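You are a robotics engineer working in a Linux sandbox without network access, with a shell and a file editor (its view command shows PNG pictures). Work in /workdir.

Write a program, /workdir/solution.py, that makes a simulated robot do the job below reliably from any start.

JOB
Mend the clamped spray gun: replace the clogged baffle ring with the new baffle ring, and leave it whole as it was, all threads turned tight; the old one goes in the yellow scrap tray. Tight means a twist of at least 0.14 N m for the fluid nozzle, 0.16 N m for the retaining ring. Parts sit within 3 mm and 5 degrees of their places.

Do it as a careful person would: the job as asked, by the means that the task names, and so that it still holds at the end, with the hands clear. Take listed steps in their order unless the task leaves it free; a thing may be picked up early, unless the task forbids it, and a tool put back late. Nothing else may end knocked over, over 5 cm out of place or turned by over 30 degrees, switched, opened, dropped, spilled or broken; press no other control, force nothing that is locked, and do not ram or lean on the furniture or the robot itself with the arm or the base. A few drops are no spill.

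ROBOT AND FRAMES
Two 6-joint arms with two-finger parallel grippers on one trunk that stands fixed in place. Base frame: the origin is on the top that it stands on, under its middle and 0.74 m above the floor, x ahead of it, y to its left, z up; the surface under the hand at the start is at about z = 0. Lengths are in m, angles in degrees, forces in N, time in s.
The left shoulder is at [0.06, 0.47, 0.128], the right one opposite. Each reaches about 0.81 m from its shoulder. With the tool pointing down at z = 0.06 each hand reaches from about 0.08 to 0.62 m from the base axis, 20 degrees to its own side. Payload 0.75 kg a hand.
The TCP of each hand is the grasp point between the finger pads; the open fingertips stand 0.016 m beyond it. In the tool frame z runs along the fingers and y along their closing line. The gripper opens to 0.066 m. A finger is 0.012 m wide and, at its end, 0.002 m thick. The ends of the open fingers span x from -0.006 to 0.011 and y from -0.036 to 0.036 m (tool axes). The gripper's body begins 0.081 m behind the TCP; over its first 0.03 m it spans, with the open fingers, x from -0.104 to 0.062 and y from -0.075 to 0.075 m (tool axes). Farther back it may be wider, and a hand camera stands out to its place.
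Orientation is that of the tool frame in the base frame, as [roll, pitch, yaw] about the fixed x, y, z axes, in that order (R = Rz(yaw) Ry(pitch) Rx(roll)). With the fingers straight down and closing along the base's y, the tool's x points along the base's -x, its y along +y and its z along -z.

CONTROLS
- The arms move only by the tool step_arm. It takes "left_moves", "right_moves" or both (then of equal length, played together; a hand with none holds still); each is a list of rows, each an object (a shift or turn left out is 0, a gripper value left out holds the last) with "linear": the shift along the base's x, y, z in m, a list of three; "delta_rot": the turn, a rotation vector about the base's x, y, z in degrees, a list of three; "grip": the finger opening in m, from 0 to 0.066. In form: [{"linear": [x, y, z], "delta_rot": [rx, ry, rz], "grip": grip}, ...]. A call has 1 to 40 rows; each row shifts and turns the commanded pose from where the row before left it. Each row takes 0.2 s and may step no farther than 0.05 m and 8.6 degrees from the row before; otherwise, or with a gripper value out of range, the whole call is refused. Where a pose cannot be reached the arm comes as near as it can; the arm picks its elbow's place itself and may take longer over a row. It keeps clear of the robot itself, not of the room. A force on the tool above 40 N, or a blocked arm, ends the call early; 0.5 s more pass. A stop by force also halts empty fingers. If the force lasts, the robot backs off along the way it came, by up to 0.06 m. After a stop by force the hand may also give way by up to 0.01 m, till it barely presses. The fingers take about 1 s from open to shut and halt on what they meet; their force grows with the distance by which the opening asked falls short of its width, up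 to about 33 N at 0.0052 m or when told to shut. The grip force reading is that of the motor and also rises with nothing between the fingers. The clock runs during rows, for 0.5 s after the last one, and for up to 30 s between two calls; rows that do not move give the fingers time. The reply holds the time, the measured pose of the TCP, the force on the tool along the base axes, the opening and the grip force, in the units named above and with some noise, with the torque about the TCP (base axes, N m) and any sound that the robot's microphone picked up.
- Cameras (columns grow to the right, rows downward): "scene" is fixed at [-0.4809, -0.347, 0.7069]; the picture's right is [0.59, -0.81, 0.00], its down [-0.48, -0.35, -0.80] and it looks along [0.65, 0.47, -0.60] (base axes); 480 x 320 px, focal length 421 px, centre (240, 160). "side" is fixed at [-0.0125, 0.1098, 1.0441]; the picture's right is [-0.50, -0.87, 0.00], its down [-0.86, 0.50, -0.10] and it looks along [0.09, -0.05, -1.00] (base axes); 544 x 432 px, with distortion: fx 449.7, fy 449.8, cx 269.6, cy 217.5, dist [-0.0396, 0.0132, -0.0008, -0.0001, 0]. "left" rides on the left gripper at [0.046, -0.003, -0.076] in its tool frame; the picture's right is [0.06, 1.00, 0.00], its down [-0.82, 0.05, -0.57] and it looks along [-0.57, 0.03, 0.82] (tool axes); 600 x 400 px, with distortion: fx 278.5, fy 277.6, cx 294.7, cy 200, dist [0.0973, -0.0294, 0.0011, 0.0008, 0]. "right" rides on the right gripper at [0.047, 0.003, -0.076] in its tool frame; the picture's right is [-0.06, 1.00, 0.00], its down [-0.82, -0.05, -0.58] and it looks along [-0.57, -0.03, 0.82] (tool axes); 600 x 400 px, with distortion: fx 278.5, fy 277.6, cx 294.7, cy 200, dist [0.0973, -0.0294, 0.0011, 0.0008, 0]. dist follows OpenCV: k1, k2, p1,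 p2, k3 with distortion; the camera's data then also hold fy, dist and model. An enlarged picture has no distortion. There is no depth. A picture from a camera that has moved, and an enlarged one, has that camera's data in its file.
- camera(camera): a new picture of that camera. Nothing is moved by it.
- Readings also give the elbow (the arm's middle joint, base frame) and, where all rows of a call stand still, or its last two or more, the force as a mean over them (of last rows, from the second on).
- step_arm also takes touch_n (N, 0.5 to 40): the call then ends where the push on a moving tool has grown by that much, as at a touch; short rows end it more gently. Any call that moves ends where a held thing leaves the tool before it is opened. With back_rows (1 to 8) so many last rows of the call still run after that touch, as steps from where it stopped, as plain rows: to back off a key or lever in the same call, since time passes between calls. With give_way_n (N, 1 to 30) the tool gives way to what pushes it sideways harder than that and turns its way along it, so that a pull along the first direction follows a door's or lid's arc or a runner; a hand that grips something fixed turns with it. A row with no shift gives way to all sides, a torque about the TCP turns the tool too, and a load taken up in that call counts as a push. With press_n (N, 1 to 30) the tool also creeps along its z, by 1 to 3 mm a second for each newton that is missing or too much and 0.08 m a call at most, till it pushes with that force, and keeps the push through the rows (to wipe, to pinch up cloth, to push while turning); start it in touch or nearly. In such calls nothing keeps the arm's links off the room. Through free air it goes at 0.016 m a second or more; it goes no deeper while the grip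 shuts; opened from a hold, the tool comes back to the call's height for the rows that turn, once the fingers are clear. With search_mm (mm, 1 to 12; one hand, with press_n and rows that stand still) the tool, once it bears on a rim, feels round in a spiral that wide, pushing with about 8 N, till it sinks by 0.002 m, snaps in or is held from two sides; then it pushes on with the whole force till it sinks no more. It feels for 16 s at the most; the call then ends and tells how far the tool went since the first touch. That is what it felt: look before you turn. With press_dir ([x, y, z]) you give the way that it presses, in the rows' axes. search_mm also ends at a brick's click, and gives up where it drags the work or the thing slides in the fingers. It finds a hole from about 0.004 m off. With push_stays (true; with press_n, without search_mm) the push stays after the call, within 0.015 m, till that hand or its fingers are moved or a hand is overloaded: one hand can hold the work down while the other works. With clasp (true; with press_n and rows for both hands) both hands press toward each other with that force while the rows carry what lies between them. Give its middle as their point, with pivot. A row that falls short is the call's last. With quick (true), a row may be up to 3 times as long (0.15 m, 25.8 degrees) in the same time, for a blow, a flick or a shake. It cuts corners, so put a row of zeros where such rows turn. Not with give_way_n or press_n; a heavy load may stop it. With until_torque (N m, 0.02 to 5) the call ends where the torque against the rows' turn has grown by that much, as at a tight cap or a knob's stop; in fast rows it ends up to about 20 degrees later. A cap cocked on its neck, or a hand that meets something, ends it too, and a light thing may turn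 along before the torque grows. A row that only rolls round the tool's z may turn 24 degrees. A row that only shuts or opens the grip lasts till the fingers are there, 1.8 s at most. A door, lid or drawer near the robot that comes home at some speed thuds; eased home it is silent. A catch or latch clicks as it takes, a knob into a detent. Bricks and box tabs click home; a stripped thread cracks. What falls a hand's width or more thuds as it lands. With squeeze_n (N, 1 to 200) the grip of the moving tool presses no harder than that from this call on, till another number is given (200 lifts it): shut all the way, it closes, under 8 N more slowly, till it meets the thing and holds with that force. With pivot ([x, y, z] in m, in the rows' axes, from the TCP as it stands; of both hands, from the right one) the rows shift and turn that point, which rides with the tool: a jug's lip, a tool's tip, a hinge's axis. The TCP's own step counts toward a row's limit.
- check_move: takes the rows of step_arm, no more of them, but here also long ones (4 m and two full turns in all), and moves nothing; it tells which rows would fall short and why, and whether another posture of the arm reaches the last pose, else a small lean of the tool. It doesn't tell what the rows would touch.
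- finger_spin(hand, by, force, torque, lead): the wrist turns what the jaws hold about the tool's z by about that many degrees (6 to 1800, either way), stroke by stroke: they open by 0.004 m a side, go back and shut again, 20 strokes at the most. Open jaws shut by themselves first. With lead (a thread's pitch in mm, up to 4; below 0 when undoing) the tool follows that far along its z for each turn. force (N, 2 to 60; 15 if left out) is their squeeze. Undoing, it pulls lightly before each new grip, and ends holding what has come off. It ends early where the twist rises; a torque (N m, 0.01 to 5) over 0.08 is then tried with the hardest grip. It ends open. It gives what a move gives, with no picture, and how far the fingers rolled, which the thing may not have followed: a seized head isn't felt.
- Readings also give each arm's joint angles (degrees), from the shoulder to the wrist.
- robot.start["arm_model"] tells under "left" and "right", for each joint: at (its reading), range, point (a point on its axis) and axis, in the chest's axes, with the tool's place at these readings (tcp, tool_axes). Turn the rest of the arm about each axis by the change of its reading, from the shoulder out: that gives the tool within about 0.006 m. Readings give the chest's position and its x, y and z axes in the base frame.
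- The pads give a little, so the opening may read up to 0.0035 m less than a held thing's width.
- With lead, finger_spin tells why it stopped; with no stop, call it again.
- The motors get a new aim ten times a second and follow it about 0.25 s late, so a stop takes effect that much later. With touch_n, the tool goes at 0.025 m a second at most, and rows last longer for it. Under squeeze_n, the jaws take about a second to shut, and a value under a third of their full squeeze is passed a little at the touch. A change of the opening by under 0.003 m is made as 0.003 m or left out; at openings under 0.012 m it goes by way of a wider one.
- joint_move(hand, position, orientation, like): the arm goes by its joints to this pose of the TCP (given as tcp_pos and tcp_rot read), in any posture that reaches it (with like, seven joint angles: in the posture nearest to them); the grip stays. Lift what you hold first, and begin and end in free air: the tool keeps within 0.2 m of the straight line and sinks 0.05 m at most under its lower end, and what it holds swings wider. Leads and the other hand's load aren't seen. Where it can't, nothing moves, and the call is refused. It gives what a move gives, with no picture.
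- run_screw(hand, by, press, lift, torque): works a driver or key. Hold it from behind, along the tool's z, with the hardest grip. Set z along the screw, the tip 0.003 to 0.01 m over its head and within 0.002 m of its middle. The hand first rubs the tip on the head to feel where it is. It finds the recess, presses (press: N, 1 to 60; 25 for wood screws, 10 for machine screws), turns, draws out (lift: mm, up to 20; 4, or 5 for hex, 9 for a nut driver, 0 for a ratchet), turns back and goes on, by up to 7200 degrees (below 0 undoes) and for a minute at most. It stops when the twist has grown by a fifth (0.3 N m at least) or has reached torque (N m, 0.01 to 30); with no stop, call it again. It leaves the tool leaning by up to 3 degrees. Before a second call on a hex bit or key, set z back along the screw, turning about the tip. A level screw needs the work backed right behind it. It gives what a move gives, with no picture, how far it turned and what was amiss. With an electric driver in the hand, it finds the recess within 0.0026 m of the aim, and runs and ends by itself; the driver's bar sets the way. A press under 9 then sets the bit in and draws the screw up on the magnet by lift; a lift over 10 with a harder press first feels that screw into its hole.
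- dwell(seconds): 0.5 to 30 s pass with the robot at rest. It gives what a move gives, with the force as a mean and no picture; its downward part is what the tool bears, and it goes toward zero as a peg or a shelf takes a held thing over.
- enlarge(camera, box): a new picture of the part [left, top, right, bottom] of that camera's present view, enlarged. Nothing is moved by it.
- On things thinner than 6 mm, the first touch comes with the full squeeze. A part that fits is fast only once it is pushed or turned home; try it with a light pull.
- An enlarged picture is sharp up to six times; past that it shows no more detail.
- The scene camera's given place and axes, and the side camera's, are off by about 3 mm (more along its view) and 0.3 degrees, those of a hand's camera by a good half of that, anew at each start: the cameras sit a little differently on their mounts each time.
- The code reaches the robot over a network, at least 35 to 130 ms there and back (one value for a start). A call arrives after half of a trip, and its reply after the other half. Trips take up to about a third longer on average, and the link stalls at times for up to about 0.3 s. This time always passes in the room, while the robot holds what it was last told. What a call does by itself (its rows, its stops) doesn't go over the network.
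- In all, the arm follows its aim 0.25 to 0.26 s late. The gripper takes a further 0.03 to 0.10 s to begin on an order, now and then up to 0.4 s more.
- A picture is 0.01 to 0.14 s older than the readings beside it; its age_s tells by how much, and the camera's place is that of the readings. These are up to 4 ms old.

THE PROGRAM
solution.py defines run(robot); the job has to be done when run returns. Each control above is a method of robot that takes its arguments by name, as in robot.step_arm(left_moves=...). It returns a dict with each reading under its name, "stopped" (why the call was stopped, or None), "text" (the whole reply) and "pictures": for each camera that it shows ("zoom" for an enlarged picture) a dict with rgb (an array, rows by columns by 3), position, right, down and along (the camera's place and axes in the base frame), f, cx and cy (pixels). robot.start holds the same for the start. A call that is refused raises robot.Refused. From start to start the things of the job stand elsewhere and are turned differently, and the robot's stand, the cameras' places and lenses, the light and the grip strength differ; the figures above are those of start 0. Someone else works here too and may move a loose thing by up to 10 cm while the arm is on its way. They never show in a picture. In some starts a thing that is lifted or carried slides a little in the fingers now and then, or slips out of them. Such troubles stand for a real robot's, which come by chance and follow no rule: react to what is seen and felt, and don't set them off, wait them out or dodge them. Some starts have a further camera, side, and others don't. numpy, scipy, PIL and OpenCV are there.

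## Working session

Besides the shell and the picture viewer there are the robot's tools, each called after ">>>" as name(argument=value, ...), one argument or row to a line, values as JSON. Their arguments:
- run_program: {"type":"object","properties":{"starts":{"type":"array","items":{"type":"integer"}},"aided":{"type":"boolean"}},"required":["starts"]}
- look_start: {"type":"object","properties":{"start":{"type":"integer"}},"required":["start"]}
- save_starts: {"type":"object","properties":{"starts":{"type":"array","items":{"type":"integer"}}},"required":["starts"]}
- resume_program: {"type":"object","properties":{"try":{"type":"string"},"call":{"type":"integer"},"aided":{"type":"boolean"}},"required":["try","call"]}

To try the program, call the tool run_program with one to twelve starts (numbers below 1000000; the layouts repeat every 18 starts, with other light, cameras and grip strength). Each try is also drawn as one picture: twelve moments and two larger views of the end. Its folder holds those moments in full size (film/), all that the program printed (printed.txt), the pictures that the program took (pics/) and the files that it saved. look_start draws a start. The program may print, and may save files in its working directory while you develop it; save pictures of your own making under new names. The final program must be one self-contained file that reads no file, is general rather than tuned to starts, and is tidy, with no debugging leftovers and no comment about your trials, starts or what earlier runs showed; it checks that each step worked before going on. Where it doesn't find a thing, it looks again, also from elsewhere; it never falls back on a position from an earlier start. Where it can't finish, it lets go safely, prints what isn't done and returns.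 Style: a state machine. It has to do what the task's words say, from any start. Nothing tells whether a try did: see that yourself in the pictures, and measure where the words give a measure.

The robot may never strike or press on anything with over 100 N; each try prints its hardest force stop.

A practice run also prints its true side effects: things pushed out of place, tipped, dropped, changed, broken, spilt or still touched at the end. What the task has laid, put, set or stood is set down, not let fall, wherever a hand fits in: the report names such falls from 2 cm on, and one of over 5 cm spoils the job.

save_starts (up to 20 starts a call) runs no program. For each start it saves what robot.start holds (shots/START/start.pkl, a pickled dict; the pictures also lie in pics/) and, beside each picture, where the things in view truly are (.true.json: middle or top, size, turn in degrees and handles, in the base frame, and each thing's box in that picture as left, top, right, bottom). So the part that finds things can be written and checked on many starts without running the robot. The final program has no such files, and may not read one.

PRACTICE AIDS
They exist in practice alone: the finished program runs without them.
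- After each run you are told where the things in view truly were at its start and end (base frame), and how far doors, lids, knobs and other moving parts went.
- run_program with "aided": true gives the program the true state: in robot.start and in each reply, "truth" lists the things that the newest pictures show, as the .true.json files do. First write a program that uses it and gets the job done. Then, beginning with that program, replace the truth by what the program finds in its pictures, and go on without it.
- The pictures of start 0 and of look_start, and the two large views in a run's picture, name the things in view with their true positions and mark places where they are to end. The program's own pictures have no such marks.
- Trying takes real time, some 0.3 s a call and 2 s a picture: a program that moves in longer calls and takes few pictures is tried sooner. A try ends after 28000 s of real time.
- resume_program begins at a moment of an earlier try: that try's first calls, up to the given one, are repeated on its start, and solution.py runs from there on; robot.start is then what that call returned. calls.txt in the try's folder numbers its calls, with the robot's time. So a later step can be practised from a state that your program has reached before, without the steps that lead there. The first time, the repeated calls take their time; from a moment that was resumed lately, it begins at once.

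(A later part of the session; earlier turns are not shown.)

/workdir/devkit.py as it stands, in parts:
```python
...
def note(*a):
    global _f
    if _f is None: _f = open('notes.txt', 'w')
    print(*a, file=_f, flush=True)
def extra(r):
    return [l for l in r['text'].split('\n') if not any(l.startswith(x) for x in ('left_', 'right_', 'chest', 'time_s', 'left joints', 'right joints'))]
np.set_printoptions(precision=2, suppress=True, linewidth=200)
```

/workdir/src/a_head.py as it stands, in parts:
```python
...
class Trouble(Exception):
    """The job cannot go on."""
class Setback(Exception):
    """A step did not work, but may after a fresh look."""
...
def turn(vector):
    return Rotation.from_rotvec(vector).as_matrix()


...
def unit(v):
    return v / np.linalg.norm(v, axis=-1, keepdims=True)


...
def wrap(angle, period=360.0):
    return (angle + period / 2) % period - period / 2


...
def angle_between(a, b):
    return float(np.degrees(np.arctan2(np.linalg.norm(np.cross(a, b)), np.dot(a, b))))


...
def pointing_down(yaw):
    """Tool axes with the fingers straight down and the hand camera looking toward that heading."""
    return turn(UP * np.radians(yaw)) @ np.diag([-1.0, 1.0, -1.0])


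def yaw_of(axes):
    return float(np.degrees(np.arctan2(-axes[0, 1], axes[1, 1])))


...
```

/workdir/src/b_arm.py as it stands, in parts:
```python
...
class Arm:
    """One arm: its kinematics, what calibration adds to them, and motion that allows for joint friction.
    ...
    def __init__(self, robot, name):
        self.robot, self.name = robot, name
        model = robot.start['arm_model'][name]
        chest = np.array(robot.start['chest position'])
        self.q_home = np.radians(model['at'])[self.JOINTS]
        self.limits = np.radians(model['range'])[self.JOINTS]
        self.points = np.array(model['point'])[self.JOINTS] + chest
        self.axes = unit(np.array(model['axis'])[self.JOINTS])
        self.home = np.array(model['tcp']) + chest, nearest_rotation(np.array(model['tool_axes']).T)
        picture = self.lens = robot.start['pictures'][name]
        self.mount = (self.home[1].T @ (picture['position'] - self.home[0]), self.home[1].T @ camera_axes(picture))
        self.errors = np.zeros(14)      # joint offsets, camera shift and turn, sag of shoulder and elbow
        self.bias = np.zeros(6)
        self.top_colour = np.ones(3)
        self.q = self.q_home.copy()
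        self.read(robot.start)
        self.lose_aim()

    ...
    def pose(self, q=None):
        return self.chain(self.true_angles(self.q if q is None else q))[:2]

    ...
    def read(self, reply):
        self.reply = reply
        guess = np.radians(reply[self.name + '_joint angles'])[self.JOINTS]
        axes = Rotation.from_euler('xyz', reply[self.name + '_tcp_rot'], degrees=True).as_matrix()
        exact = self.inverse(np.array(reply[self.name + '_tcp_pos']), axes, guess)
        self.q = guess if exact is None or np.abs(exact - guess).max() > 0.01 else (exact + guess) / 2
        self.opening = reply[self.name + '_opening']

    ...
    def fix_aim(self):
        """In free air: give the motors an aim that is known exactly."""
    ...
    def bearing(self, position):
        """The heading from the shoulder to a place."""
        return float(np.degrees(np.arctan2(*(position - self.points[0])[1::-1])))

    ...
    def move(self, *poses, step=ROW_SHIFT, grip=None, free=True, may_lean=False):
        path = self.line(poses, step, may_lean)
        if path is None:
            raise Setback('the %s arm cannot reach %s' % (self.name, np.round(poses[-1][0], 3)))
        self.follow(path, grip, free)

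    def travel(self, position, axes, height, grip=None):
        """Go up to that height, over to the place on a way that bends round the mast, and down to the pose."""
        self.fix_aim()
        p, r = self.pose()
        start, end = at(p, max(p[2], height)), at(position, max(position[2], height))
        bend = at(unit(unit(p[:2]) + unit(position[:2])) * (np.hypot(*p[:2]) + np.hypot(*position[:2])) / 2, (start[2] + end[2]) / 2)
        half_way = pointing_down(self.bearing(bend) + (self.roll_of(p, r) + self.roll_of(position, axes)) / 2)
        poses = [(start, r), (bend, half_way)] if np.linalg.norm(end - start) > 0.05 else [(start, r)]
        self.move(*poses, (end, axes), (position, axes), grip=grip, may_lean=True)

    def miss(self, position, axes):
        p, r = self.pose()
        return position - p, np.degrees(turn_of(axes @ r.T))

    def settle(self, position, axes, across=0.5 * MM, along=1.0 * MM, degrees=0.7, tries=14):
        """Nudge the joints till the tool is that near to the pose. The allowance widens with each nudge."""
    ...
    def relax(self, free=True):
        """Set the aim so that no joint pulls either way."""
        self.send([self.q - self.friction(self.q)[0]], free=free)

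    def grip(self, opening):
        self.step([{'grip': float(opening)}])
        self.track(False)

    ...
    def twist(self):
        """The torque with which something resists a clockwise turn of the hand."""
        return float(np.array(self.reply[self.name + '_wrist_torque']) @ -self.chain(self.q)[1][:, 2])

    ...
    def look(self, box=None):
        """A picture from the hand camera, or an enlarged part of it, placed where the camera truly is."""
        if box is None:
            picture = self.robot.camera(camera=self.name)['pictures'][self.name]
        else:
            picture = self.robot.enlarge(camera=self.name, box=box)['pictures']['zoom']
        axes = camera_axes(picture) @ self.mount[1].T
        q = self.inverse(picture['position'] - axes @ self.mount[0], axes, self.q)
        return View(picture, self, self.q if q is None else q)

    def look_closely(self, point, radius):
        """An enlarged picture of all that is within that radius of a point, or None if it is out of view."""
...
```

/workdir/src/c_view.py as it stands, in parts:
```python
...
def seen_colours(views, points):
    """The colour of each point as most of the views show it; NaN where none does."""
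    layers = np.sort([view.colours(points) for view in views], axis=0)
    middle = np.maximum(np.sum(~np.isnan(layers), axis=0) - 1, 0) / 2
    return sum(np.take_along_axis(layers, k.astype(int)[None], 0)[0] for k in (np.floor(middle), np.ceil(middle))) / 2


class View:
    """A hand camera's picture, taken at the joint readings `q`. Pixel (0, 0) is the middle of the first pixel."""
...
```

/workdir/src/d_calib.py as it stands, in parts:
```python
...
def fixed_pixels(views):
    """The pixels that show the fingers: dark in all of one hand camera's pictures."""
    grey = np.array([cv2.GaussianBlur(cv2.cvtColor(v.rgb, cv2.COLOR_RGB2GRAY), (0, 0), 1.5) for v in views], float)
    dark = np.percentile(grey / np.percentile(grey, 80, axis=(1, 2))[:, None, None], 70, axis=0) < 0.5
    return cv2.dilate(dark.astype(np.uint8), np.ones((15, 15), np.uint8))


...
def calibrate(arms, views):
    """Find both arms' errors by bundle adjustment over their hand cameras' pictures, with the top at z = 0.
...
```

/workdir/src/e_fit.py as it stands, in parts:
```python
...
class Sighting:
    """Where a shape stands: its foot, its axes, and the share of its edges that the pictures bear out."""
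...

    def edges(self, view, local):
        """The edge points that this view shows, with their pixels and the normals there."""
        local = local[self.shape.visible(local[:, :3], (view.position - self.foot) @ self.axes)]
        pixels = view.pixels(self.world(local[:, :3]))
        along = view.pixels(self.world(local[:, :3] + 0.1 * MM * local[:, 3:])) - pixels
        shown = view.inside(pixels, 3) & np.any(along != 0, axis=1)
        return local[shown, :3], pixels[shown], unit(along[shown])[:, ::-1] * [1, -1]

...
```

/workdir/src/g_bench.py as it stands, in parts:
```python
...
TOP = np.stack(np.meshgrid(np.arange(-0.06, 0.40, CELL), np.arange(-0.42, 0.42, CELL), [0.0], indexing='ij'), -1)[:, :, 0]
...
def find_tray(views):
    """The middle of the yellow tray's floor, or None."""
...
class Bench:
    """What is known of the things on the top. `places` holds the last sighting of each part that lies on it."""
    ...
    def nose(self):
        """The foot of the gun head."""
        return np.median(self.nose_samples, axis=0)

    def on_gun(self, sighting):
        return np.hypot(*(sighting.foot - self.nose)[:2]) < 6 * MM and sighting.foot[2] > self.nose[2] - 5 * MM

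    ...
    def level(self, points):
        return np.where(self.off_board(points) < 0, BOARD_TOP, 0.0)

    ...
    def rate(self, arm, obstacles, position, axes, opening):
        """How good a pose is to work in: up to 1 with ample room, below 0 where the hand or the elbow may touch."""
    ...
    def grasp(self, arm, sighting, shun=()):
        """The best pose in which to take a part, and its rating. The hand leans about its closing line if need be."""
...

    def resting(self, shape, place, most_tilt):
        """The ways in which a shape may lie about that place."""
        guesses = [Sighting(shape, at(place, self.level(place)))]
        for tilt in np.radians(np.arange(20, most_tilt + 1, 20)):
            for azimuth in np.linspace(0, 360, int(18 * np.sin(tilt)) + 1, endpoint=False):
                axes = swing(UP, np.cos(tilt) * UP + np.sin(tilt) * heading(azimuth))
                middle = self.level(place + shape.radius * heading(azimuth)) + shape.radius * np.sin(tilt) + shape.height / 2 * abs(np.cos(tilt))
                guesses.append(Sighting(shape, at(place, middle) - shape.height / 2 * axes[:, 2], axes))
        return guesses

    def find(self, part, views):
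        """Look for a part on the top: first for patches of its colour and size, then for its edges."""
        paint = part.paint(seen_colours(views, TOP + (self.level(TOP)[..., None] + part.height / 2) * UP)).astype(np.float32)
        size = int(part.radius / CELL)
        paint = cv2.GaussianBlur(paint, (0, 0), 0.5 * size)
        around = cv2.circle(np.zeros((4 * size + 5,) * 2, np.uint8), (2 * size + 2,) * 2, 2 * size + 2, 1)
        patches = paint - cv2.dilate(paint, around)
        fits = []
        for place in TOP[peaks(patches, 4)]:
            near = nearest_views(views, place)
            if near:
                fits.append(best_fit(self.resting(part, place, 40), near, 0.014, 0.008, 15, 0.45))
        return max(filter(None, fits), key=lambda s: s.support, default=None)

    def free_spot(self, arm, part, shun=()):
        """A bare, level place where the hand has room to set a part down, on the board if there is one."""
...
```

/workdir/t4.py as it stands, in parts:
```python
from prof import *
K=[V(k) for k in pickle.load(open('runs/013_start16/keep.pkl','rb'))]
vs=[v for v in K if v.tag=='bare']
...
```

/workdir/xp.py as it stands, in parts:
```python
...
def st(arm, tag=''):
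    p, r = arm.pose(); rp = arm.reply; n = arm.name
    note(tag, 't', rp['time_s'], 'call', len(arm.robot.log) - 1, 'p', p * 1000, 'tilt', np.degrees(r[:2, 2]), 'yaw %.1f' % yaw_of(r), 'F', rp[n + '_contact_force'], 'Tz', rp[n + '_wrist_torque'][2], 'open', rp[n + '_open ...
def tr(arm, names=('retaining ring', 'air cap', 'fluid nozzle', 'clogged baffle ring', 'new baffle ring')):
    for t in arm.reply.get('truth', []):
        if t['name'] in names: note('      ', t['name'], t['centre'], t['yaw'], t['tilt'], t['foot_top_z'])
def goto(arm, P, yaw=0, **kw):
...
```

View /workdir/view/a.png

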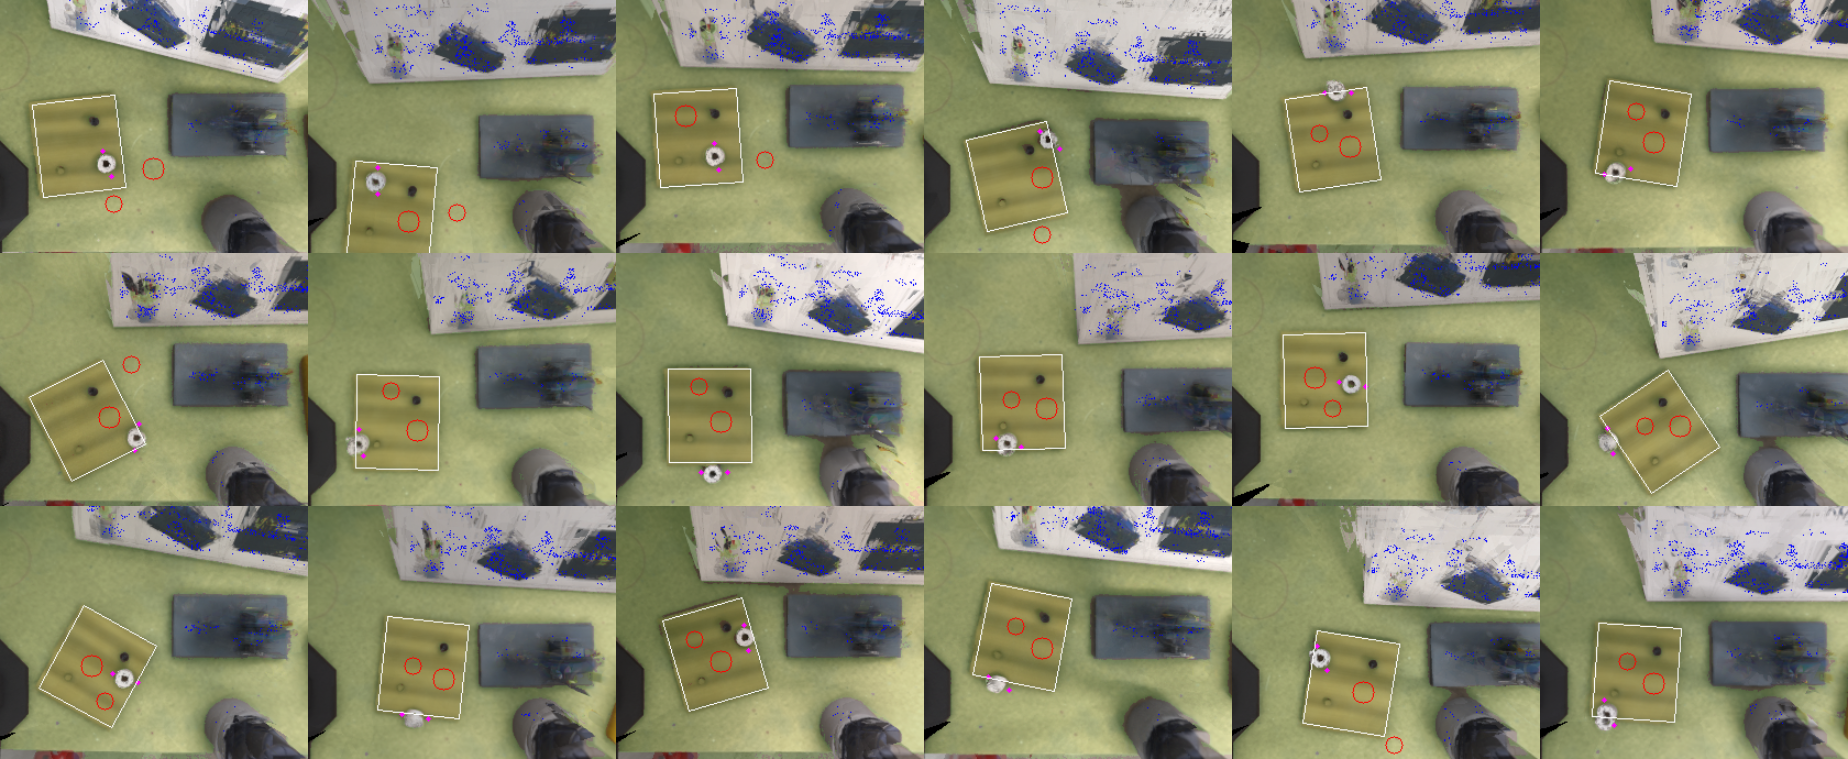

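```bash
cd /workdir; python3 - <<'E'
p='/workdir/src/g_bench.py'; s=open(p).read()
s=s.replace('''        return max(filter(None, fits), key=lambda s: s.support, default=None)
''','''        fit = max(filter(None, fits), key=lambda s: s.support, default=None)
        return Sighting(part, at(fit.middle, self.level(fit.middle)), support=fit.support) if fit and fit.tilt < 8 else fit
''')
s=s.replace('''    def resting(self''','''    def setting(self, arm, hold, foot, yaws):
        """The best of these turns in which to set down a held part."""
        obstacles = self.obstacles(hold.shape, foot)
        targets = [Sighting(hold.shape, foot, turn(UP * np.radians(yaw))) for yaw in yaws]
        return max(targets, key=lambda target: self.rate(arm, obstacles, *target.tool_pose(hold), hold.shape.opening))

    def resting(self''')
open(p,'w').write(s)
p='/workdir/src/e_fit.py'; s=open(p).read()
s=s.replace('''    def edges(self, view, local):''','''    def in_tool(self, position, axes):
        """This sighting in the axes of a tool in that pose: a hold."""
        return Sighting(self.shape, (self.foot - position) @ axes, axes.T @ self.axes, self.support)

    def carried(self, position, axes):
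        """Where a part in this hold is when the tool has that pose."""
        return Sighting(self.shape, position + axes @ self.foot, axes @ self.axes, self.support)

    def tool_pose(self, hold, rise=0.0):
        """The tool's pose that brings a part in that hold to here, or that far above."""
        axes = self.axes @ hold.axes.T
        return self.foot + rise * UP - axes @ hold.foot, axes

    def edges(self, view, local):''')
open(p,'w').write(s)
p='/workdir/src/b_arm.py'; s=open(p).read()
s=s.replace('''        bend = at(unit(unit(p[:2]) + unit(position[:2])) * (np.hypot(*p[:2]) + np.hypot(*position[:2])) / 2, (start[2] + end[2]) / 2)
''','''        radius = max((np.hypot(*p[:2]) + np.hypot(*position[:2])) / 2, 0.17)
        bend = at(unit(unit(p[:2]) + unit(position[:2])) * radius, (start[2] + end[2]) / 2)
''').replace("np.linalg.norm(end - start) > 0.05","np.linalg.norm(end - start) > 0.08")
s=s.replace('''        self.top_colour = np.ones(3)
''','''        self.top_colour, self.fingers = np.ones(3), None
''')
s=s.replace('''        return View(picture, self, self.q if q is None else q)
''','''        view = View(picture, self, self.q if q is None else q)
        if box is None and self.fingers is not None:
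            view.hidden = self.fingers
        return view
''')
s=s.replace('''    def miss(self''','''    def shift(self, by, step, free=False):
        position, axes = self.pose()
        self.move((position + by, axes), step=step, free=free)

    def miss(self''')
open(p,'w').write(s)
E
cat > src/h_job.py <<'E'


# ---------------------------------------------------------------- the job

ASIDE, SOCKETED, SCRAPPED, FITTED = 'laid aside', 'stood in the socket', 'put in the scrap tray', 'fitted'
STEPS = [(RETAINER, ASIDE), (CAP, ASIDE), (NOZZLE, SOCKETED), (OLD_BAFFLE, SCRAPPED),
         (NEW_BAFFLE, FITTED), (NOZZLE, FITTED), (CAP, FITTED), (RETAINER, FITTED)]
LIES_OVER = {OLD_BAFFLE: (HEAD, 0.0), NEW_BAFFLE: (HEAD, 0.0), NOZZLE: (NEW_BAFFLE, NEW_BAFFLE.seat),
             CAP: (NOZZLE, NOZZLE.seat), RETAINER: (CAP, CAP.seat)}

# Places of the hands for looking round and for waiting: x, y, z and the heading of the camera.
SURVEY = {'left': [(0.22, 0.22, 0.32, 0), (0.16, 0.12, 0.30, -25), (0.16, 0.04, 0.24, 0), (0.16, 0.04, 0.24, -45),
                   (0.18, 0.12, 0.26, -85), (0.25, 0.16, 0.30, -130), (0.26, 0.22, 0.30, -175), (0.13, 0.21, 0.25, -175),
                   (0.20, 0.20, 0.24, -120), (0.14, 0.21, 0.22, -50), (0.06, 0.20, 0.22, 0), (0.11, 0.20, 0.24, 80),
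                   (0.12, 0.12, 0.23, 45), (0.17, 0.06, 0.25, 80), (0.17, 0.02, 0.24, 40), (0.19, 0.25, 0.28, 20)],
          'right': [(0.22, -0.22, 0.32, 0), (0.06, -0.20, 0.24, 0), (0.12, -0.20, 0.22, 45), (0.18, -0.12, 0.26, 85),
                    (0.16, -0.03, 0.24, 45), (0.16, -0.02, 0.24, 0), (0.16, -0.05, 0.25, -45), (0.15, -0.10, 0.27, -70),
                    (0.10, -0.19, 0.26, -70)]}
LOOKOUTS = {'left': [(0.06, 0.20, 0.24, 0), (0.16, 0.14, 0.25, -60), (0.20, 0.21, 0.25, -150), (0.13, 0.16, 0.24, 70)],
            'right': [(0.06, -0.20, 0.24, 0), (0.16, -0.14, 0.25, 60), (0.20, -0.21, 0.25, 150), (0.13, -0.16, 0.24, -70)]}
WAITING = {'left': (0.20, 0.27, 0.27, 0), 'right': (0.24, -0.31, 0.32, 0)}

WIDE_OPEN = 0.066
CRUISE = 0.22           # the height of the TCP from place to place
HOVER = 0.035           # how far the hand stands back from a grasp for a look
STROKE = 316            # degrees that the wrist turns between two grips
MOST_SETBACKS = 8       # in one step of the job


def station(x, y, z, yaw):
    return np.array([x, y, z]), pointing_down(yaw)


class Mender:
    """The state machine. Each state is a method that returns the next one, or None at the end."""

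    def __init__(self, robot):
        self.robot = robot
        self.left, self.right = Arm(robot, 'left'), Arm(robot, 'right')
        self.steps = list(STEPS)
        self.arm, self.bench, self.horns, self.tray = self.left, None, None, None
        self.seen = None        # the last sighting of the part of this step
        self.hold = None        # how it sits in the fingers, while it is free in the hand
        self.target = None      # where it is to be set down
        self.setbacks = 0

    @property
    def part(self):
        return self.steps[0][0]

    @property
    def goal(self):
        return self.steps[0][1]

    def run(self):
        state = self.survey
        while state:
            try:
                state = state()
            except (Setback, self.robot.Refused) as setback:
                print('Setback:', setback)
                self.setbacks += 1
                state = self.recover if self.setbacks <= MOST_SETBACKS else self.give_up
            except Trouble as trouble:
                print('Trouble:', trouble)
                state = self.give_up

    # -- looking

    def sight(self, guess, reach=8 * MM, least=0.45):
        """A close look for a thing that is about where a guess has it."""
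        view = self.arm.look_closely(guess.middle, guess.shape.radius + reach + 6 * MM)
        return view and best_fit([guess], [view], reach, 0.005, 6, least)

    def sight_part(self, guess):
        self.seen = self.sight(guess)
        if self.seen is None:
            self.seen = guess
            raise Setback('the %s is not where it was expected' % self.part.name)

    def check_hold(self):
        """See that the part is still in the hand, and how it sits there."""
        if not self.grips():
            raise Setback('the %s has left the fingers' % self.part.name)
        seen = self.sight(self.hold.carried(*self.arm.pose()))
        if seen is not None:
            self.hold = seen.in_tool(*self.arm.pose())

    def seat(self, part, rise=0.0):
        """A part as it sits on the gun."""
        return Sighting(part, self.bench.nose + (part.seat + rise) * UP, turn(UP * np.radians(self.horns)))

    # -- handling

    def grips(self):
        return abs(self.arm.opening - self.part.width) < 5 * MM

    def take(self, position, axes):
        """Shut the fingers on the part from that pose."""
        self.arm.move((position, axes), step=0.005, free=False)
        if not self.arm.settle(position, axes):
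            raise Setback('the fingers do not get round the ' + self.part.name)
        self.arm.relax()
        self.arm.grip(0.0)
        if not self.grips():
            raise Setback('the fingers missed the ' + self.part.name)

    def let_go(self):
        self.arm.relax(free=False)
        self.arm.grip(self.part.opening)
        self.hold = None

    def draw_back(self, by=HOVER):
        self.arm.shift(-by * self.arm.pose()[1][:, 2], 0.006, free=True)

    def screwing_pose(self, roll, back=0.0):
        """The pose on the gun's axis in which to grip the part, with the wrist at that roll."""
        position = at(self.bench.nose, self.seen.foot[2] + self.part.tip + FINGERTIP + back)
        return position, pointing_down(self.arm.bearing(position) + roll)

    def clear_of_gun(self):
        """The height at which the part's foot is clear of what is under it on the gun."""
        under, seat = LIES_OVER[self.part]
        return self.bench.nose[2] + seat + under.height + 3 * MM

    def use(self, arm):
        """Let the other arm wait out of the way."""
        if arm is not self.arm:
            self.arm.travel(*station(*WAITING[self.arm.name]), CRUISE, grip=WIDE_OPEN)
            self.arm = arm

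    def step_done(self):
        self.steps.pop(0)
        self.setbacks, self.seen = 0, None
        return self.begin_step

    # -- states

    def survey(self):
        """Look round with both hands; calibrate the arms by those pictures and find the things in them."""
        arms, views = [self.left, self.right], {}
        self.right.travel(*station(*WAITING['right']), CRUISE)
        for arm in arms:
            self.use(arm)
            arm.fix_aim()
            views[arm] = []
            for x, y, z, yaw in SURVEY[arm.name]:
                arm.move(station(x, y, z + 0.01 * self.setbacks, yaw + 10 * self.setbacks), may_lean=True)
                views[arm].append(arm.look())
            arm.fingers = fixed_pixels(views[arm])
            for view in views[arm]:
                view.hidden = arm.fingers
        self.use(self.left)
        cloud = calibrate(arms, views[self.left] + views[self.right])
        for arm in arms:
            arm.top_colour = arm.top_colour * np.nanmedian(seen_colours(views[arm], TOP[::3, ::3]), axis=(0, 1))
        self.bench, self.tray = Bench(views[self.left], cloud), find_tray(views[self.right])
        ring = self.bench.find(NEW_BAFFLE, views[self.left])
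        if ring is not None:
            self.bench.places[NEW_BAFFLE] = ring
        return self.study

    def study(self):
        """Measure the whole nose from three sides, so that it can be put together as it was."""
        rings, caps, self.horns = [], [], 0.0
        for roll in (100, -20, -140):
            position = self.bench.nose + 0.075 * UP
            self.arm.travel(position, pointing_down(self.arm.bearing(position) + roll), 0.19)
            view = self.arm.look_closely(self.seat(CAP).middle, 0.036)
            rings.append(best_fit([self.seat(RETAINER)], [view], 0.008, 0.005, 3, 0.4))
            caps.append(best_fit([self.seat(CAP)], [view], 0.008, 0.005, 3, 0.4))
        rings, caps, self.horns = list(filter(None, rings)), list(filter(None, caps)), None
        if len(rings) < 2 or len(caps) < 2:
            raise Setback('the nose of the gun cannot be made out')
        self.bench.nose_samples = [s.foot - s.shape.seat * UP for s in rings + caps]
        self.horns = caps[0].yaw + np.median([wrap(cap.yaw - caps[0].yaw, CAP.period) for cap in caps])
        self.setbacks = 0
        return self.begin_step

    def begin_step(self):
        if not self.steps:
            return self.finish
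        self.use(self.right if self.goal == SCRAPPED else self.left)
        self.seen = self.bench.places.get(self.part) if self.goal == FITTED else self.seat(self.part)
        return self.locate if self.seen else self.search

    def locate(self):
        """Bring the hand over the part and look at it from there."""
        for _ in range(3):
            guess = self.seen
            if self.part.pitch and self.bench.on_gun(guess) and self.goal != FITTED:
                position, axes = self.screwing_pose(-STROKE / 2)
            else:
                _, position, axes = self.bench.grasp(self.arm, guess)
            hover = position - HOVER * axes[:, 2]
            near = np.linalg.norm(hover - self.arm.pose()[0]) < 0.03
            self.arm.travel(hover, axes, 0.0 if near else CRUISE, grip=self.part.opening)
            self.seen = self.sight(guess, reach=0.014)
            if self.seen is None:
                self.seen = guess
                return self.search
            if np.linalg.norm(self.seen.foot - guess.foot) < 3 * MM and angle_between(self.seen.axes[:, 2], guess.axes[:, 2]) < 5:
                break
        if not self.bench.on_gun(self.seen):
            self.bench.places[self.part] = self.seen
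            return self.step_done() if self.goal in (ASIDE, SOCKETED) else self.pick
        if self.goal == FITTED:
            return self.verify
        return self.unscrew if self.part.pitch else self.pick

    def search(self):
        """Look for the part from one place after another."""
        self.bench.places.pop(self.part, None)
        views = []
        for x, y, z, yaw in LOOKOUTS[self.arm.name]:
            self.arm.travel(*station(x, y, z, yaw + 25 * self.setbacks), CRUISE, grip=WIDE_OPEN)
            views.append(self.arm.look())
        self.seen = self.bench.find(self.part, views)
        self.setbacks += 1
        if self.seen is None or self.setbacks > MOST_SETBACKS:
            raise Setback('the %s is nowhere to be seen' % self.part.name)
        return self.locate

    def unscrew(self):
        """Turn the part stroke by stroke till a light pull takes it up."""
        for _ in range(8):
            position, axes = self.screwing_pose(-STROKE / 2)
            self.take(position, axes)
            self.arm.roll(20, 5)
            self.arm.roll(STROKE - 20)
            before = self.arm.pose()
            self.arm.shift(6 * MM * UP, 0.002)
            if self.arm.pose()[0][2] - before[0][2] > 3.5 * MM:
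                self.hold = self.seen.in_tool(position, axes)
                return self.lift
            self.let_go()
            self.arm.roll(-STROKE)
            self.sight_part(self.seen)
        raise Trouble('the %s does not come off' % self.part.name)

    def pick(self):
        _, position, axes = self.bench.grasp(self.arm, self.seen)
        planned = self.seen
        near = position - 0.014 * axes[:, 2]
        self.arm.move((position - HOVER * axes[:, 2], axes), (near, axes), step=0.008)
        self.arm.settle(near, axes, across=1 * MM, along=2 * MM, degrees=1.5)
        self.sight_part(planned)
        if np.linalg.norm(self.seen.middle - planned.middle) > 3 * MM:
            raise Setback('the %s has moved' % self.part.name)
        self.take(position + self.seen.middle - planned.middle, axes)
        self.hold = self.seen.in_tool(*self.arm.pose())
        return self.lift

    def lift(self):
        """Draw the part straight up till it is clear of what it sat on."""
        foot = self.hold.carried(*self.arm.pose()).foot
        rise = self.clear_of_gun() - foot[2] + 4 * MM if self.bench.on_gun(self.seen) else 0.025
        self.arm.shift(rise * UP, 0.004)
        self.check_hold()
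        self.bench.places.pop(self.part, None)
        return self.carry

    def carry(self):
        """Bring the part over its place and see that the place is fit for it."""
        part, yaws = self.part, range(0, 360, 15)
        if self.goal == FITTED:
            foot = self.seat(part, part.thread).foot
            yaws = self.horns + np.arange(0, 360, part.period) if len(part.marks) else yaws
            entry = self.clear_of_gun() - foot[2]
        elif self.goal == SOCKETED:
            foot, entry = self.bench.board.foot + 1 * MM * UP, SOCKET.height + 2 * MM
        elif self.goal == SCRAPPED:
            foot, entry = self.tray, 6 * MM
        else:
            foot, entry = self.bench.free_spot(self.arm, part), 6 * MM
        self.target, self.entry = self.bench.setting(self.arm, self.hold, foot, yaws), entry
        self.arm.travel(*self.target.tool_pose(self.hold, entry + (0.012 if self.goal == FITTED else 0.03)), CRUISE)
        if self.goal == SOCKETED:
            socket = self.sight(self.bench.board, reach=0.012)
            if socket is None:
                raise Setback('the socket is not where it was')
            self.target.foot = at(socket.foot, foot[2])
        self.check_hold()
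        return self.lower

    def lower(self):
        """Let the part down by stages, and go on only while it follows."""
        arm, target = self.arm, self.target
        arm.move(target.tool_pose(self.hold, self.entry), step=0.006)
        arm.settle(*target.tool_pose(self.hold, self.entry))
        stages = np.r_[np.linspace(self.entry, 2 * MM, 2 + int(self.entry / 0.007))[1:], 0, -1.5 * MM]
        for stage in stages:
            arm.move(target.tool_pose(self.hold, stage), step=0.002, free=False)
            above = self.hold.carried(*arm.pose()).foot[2] - target.foot[2]
            if above > max(stage + 4 * MM, 2 * MM) or (stage < 0 and above > 2 * MM):
                raise Setback('the %s does not go down: it stays %.1f mm high' % (self.part.name, above / MM))
        self.let_go()
        self.draw_back()
        self.seen = target
        return self.verify

    def verify(self):
        """See that the part sits where it was set down."""
        self.sight_part(self.seen)
        if self.goal != FITTED:
            self.bench.places[self.part] = self.seen
            return self.step_done()
        seat = self.seat(self.part)
        off = self.seen.foot - seat.foot
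        askew = abs(wrap(self.seen.yaw - seat.yaw, self.part.period)) if len(self.part.marks) else 0.0
        if np.hypot(*off[:2]) > 1.8 * MM or off[2] > self.part.thread + 1.8 * MM or self.seen.tilt > 3.5 or askew > 3:
            print('The %s does not sit right yet.' % self.part.name)
            self.setbacks += 1
            return self.pick if self.setbacks <= MOST_SETBACKS else self.give_up
        return self.tighten if self.part.pitch else self.step_done()

    def tighten(self):
        """Screw the part on stroke by stroke, in small turns near its seat, till the twist is well over tight."""
        arm, part = self.arm, self.part
        arm.move(self.screwing_pose(STROKE / 2, HOVER))
        for _ in range(8):
            self.take(*self.screwing_pose(STROKE / 2))
            arm.shift(-1.5 * MM * UP, 0.002)
            gap, turned, twists = self.seen.foot[2] - self.seat(part).foot[2], 0, [0.0] * 6
            while turned < STROKE:
                by = min(10 if gap - part.pitch * turned / 360 < 0.8 * MM or twists[-1] > 0.7 * part.tight else 40, STROKE - turned)
                arm.roll(-by, 10)
                turned += by
                twists.append(arm.twist())
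                if np.mean(twists[-2:]) > 1.7 * part.tight or np.mean(twists[-6:]) > 1.3 * part.tight:
                    self.let_go()
                    self.draw_back()
                    self.sight_part(self.seat(part))
                    if self.seen.foot[2] - self.seat(part).foot[2] > 1.3 * MM:
                        raise Trouble('the %s jams above its seat' % part.name)
                    return self.step_done()
            self.let_go()
            arm.roll(STROKE)
            self.sight_part(self.seen)
        raise Trouble('the %s does not get tight' % part.name)

    def recover(self):
        """Get the hand clear, with the part if it is free in the fingers, and take up the step again."""
        if self.horns is None:
            return self.survey
        if self.hold is not None and not self.grips():
            self.hold = None
        if self.hold is None:
            self.let_go()
        self.arm.shift(HOVER * UP, 0.005)
        self.arm.fix_aim()
        if self.hold is not None:
            return self.carry
        return self.locate if self.seen else self.search

    def give_up(self):
        print('Not done:', '; '.join('%s not %s' % (part.name, goal) for part, goal in self.steps))
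        return None

    def finish(self):
        self.arm.travel(*station(*WAITING[self.arm.name]), CRUISE, grip=WIDE_OPEN)
        print('Done.')
        return None


def run(robot):
    Mender(robot).run()
E
cat > dev_foot.py <<'E'


# ======== development logging
import pickle, time, traceback
np.set_printoptions(precision=1, suppress=True, linewidth=220)
_notes = open('notes.txt', 'w')
def note(*a): print(*a, file=_notes, flush=True)
def desc(s): return 'None' if s is None else '%s %s tilt %.1f yaw %.1f sup %.2f' % (s.shape.name, s.foot * 1000, s.tilt, s.yaw, s.support)
class Rec:
    def __init__(s, robot):
        s.__dict__.update(r=robot, start=robot.start, Refused=robot.Refused, n=0, last=robot.start, truth={}, pics=0, told=set(), fmax=0)
    def __getattr__(s, n):
        f = getattr(s.r, n)
        def g(**kw):
            s.n += 1
            r = f(**kw)
            if 'time_s' in r: s.last = r
            if n in ('camera', 'enlarge'): s.pics += 1
            for t in r.get('truth', []): s.truth[t['name']] = t
            s.fresh = {t['name'] for t in r.get('truth', [])}
            for l in r['text'].split('\n'):
                if 'time_s' in r and not l.startswith(('left_', 'right_', 'chest', 'time_s', 'left joints', 'right joints', 'stops so')) and not (l.startswith('hardest') and l in s.told):
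                    s.told.add(l); note('      !', s.n, l[:300])
            return r
        return g
KEEP = []
def _logged(name):
    f = getattr(Mender, name)
    def g(self, *a, **k):
        note('%s t %.0f call %d pic %d %s p %s yaw %.0f' % (name.upper(), self.robot.last['time_s'], self.robot.n, self.robot.pics, '%s/%s' % (self.part.name, self.goal) if self.steps else '', self.arm.pose()[0] * 1000, yaw_of(self.arm.pose()[1])))
        try: return f(self, *a, **k)
        except Exception as e: note('   EXC', repr(e)); raise
    g.__name__ = name
    setattr(Mender, name, g)
for _n in [n for n in vars(Mender)][[n for n in vars(Mender)].index('survey'):]:
    if not _n.startswith('_'): _logged(_n)
_bf = best_fit
def best_fit(guesses, views, *a, **k):
    s = _bf(guesses, views, *a, **k); name = guesses[0].shape.name; rb = views[0].arm.robot; t = rb.truth.get(name)
    note('   fit', name if s is None else '', desc(s), 'views', len(views), 'pic', rb.pics, '' if t is None else 'TRUE %s z %.0f tilt %s yaw %s' % (np.array(t['centre'][:2]) * 1000, t['foot_top_z'][0] * 1000, t['tilt'], t['yaw']))
    if len(views) == 1:
        v = views[0]; KEEP.append(dict(pic=rb.pics, name=name, rgb=cv2.imencode('.jpg', v.rgb, [1, 96])[1], position=v.position, axes=v.axes, focal=v.focal, centre=v.centre, dist=v.dist, top=v.arm.top_colour, guess=(guesses[0].foot, guesses[0].axes), fit=s and (s.foot, s.axes, s.support), tool=v.arm.pose(), truth=t))
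    return s
_tw = Arm.twist
def _twist(self):
    t = _tw(self); print('%.2f' % t, end=' ', file=_notes); return t
Arm.twist = _twist
_mv = Arm.move
def _move(self, *poses, **k):
    _mv(self, *poses, **k)
    if not k.get('free', True): note('   mv miss', (self.pose()[0] - poses[-1][0]) * 1000, 'F', self.reply[self.name + '_contact_force'], 'open %.1f' % (self.opening * 1000))
Arm.move = _move
_st = Arm.settle
def _settle(self, p, r, **k):
    n = self.robot.n; ok = _st(self, p, r, **k); note('   settle', self.robot.n - n, *(x * s for x, s in zip(self.miss(p, r), (1000, 1))), '' if ok else 'FAILED'); return ok
Arm.settle = _settle
def run(robot):
    m = Mender(Rec(robot))
    try: m.run()
    except Exception: note(traceback.format_exc()); print('CRASH')
    finally:
        note('END', m.robot.last['time_s'], m.robot.n); pickle.dump(KEEP, open('keep.pkl', 'wb'))
E
cat > build.sh <<'E'
#!/bin/bash
cd /workdir; cat src/*.py > solution.py; [ "$1" = final ] || cat dev_foot.py >> solution.py; python3 -m py_compile solution.py && wc -l solution.py
E
chmod +x build.sh; ./build.sh; python3 -m pyflakes solution.py 2>/dev/null | head
```

```text
1462 solution.py
```

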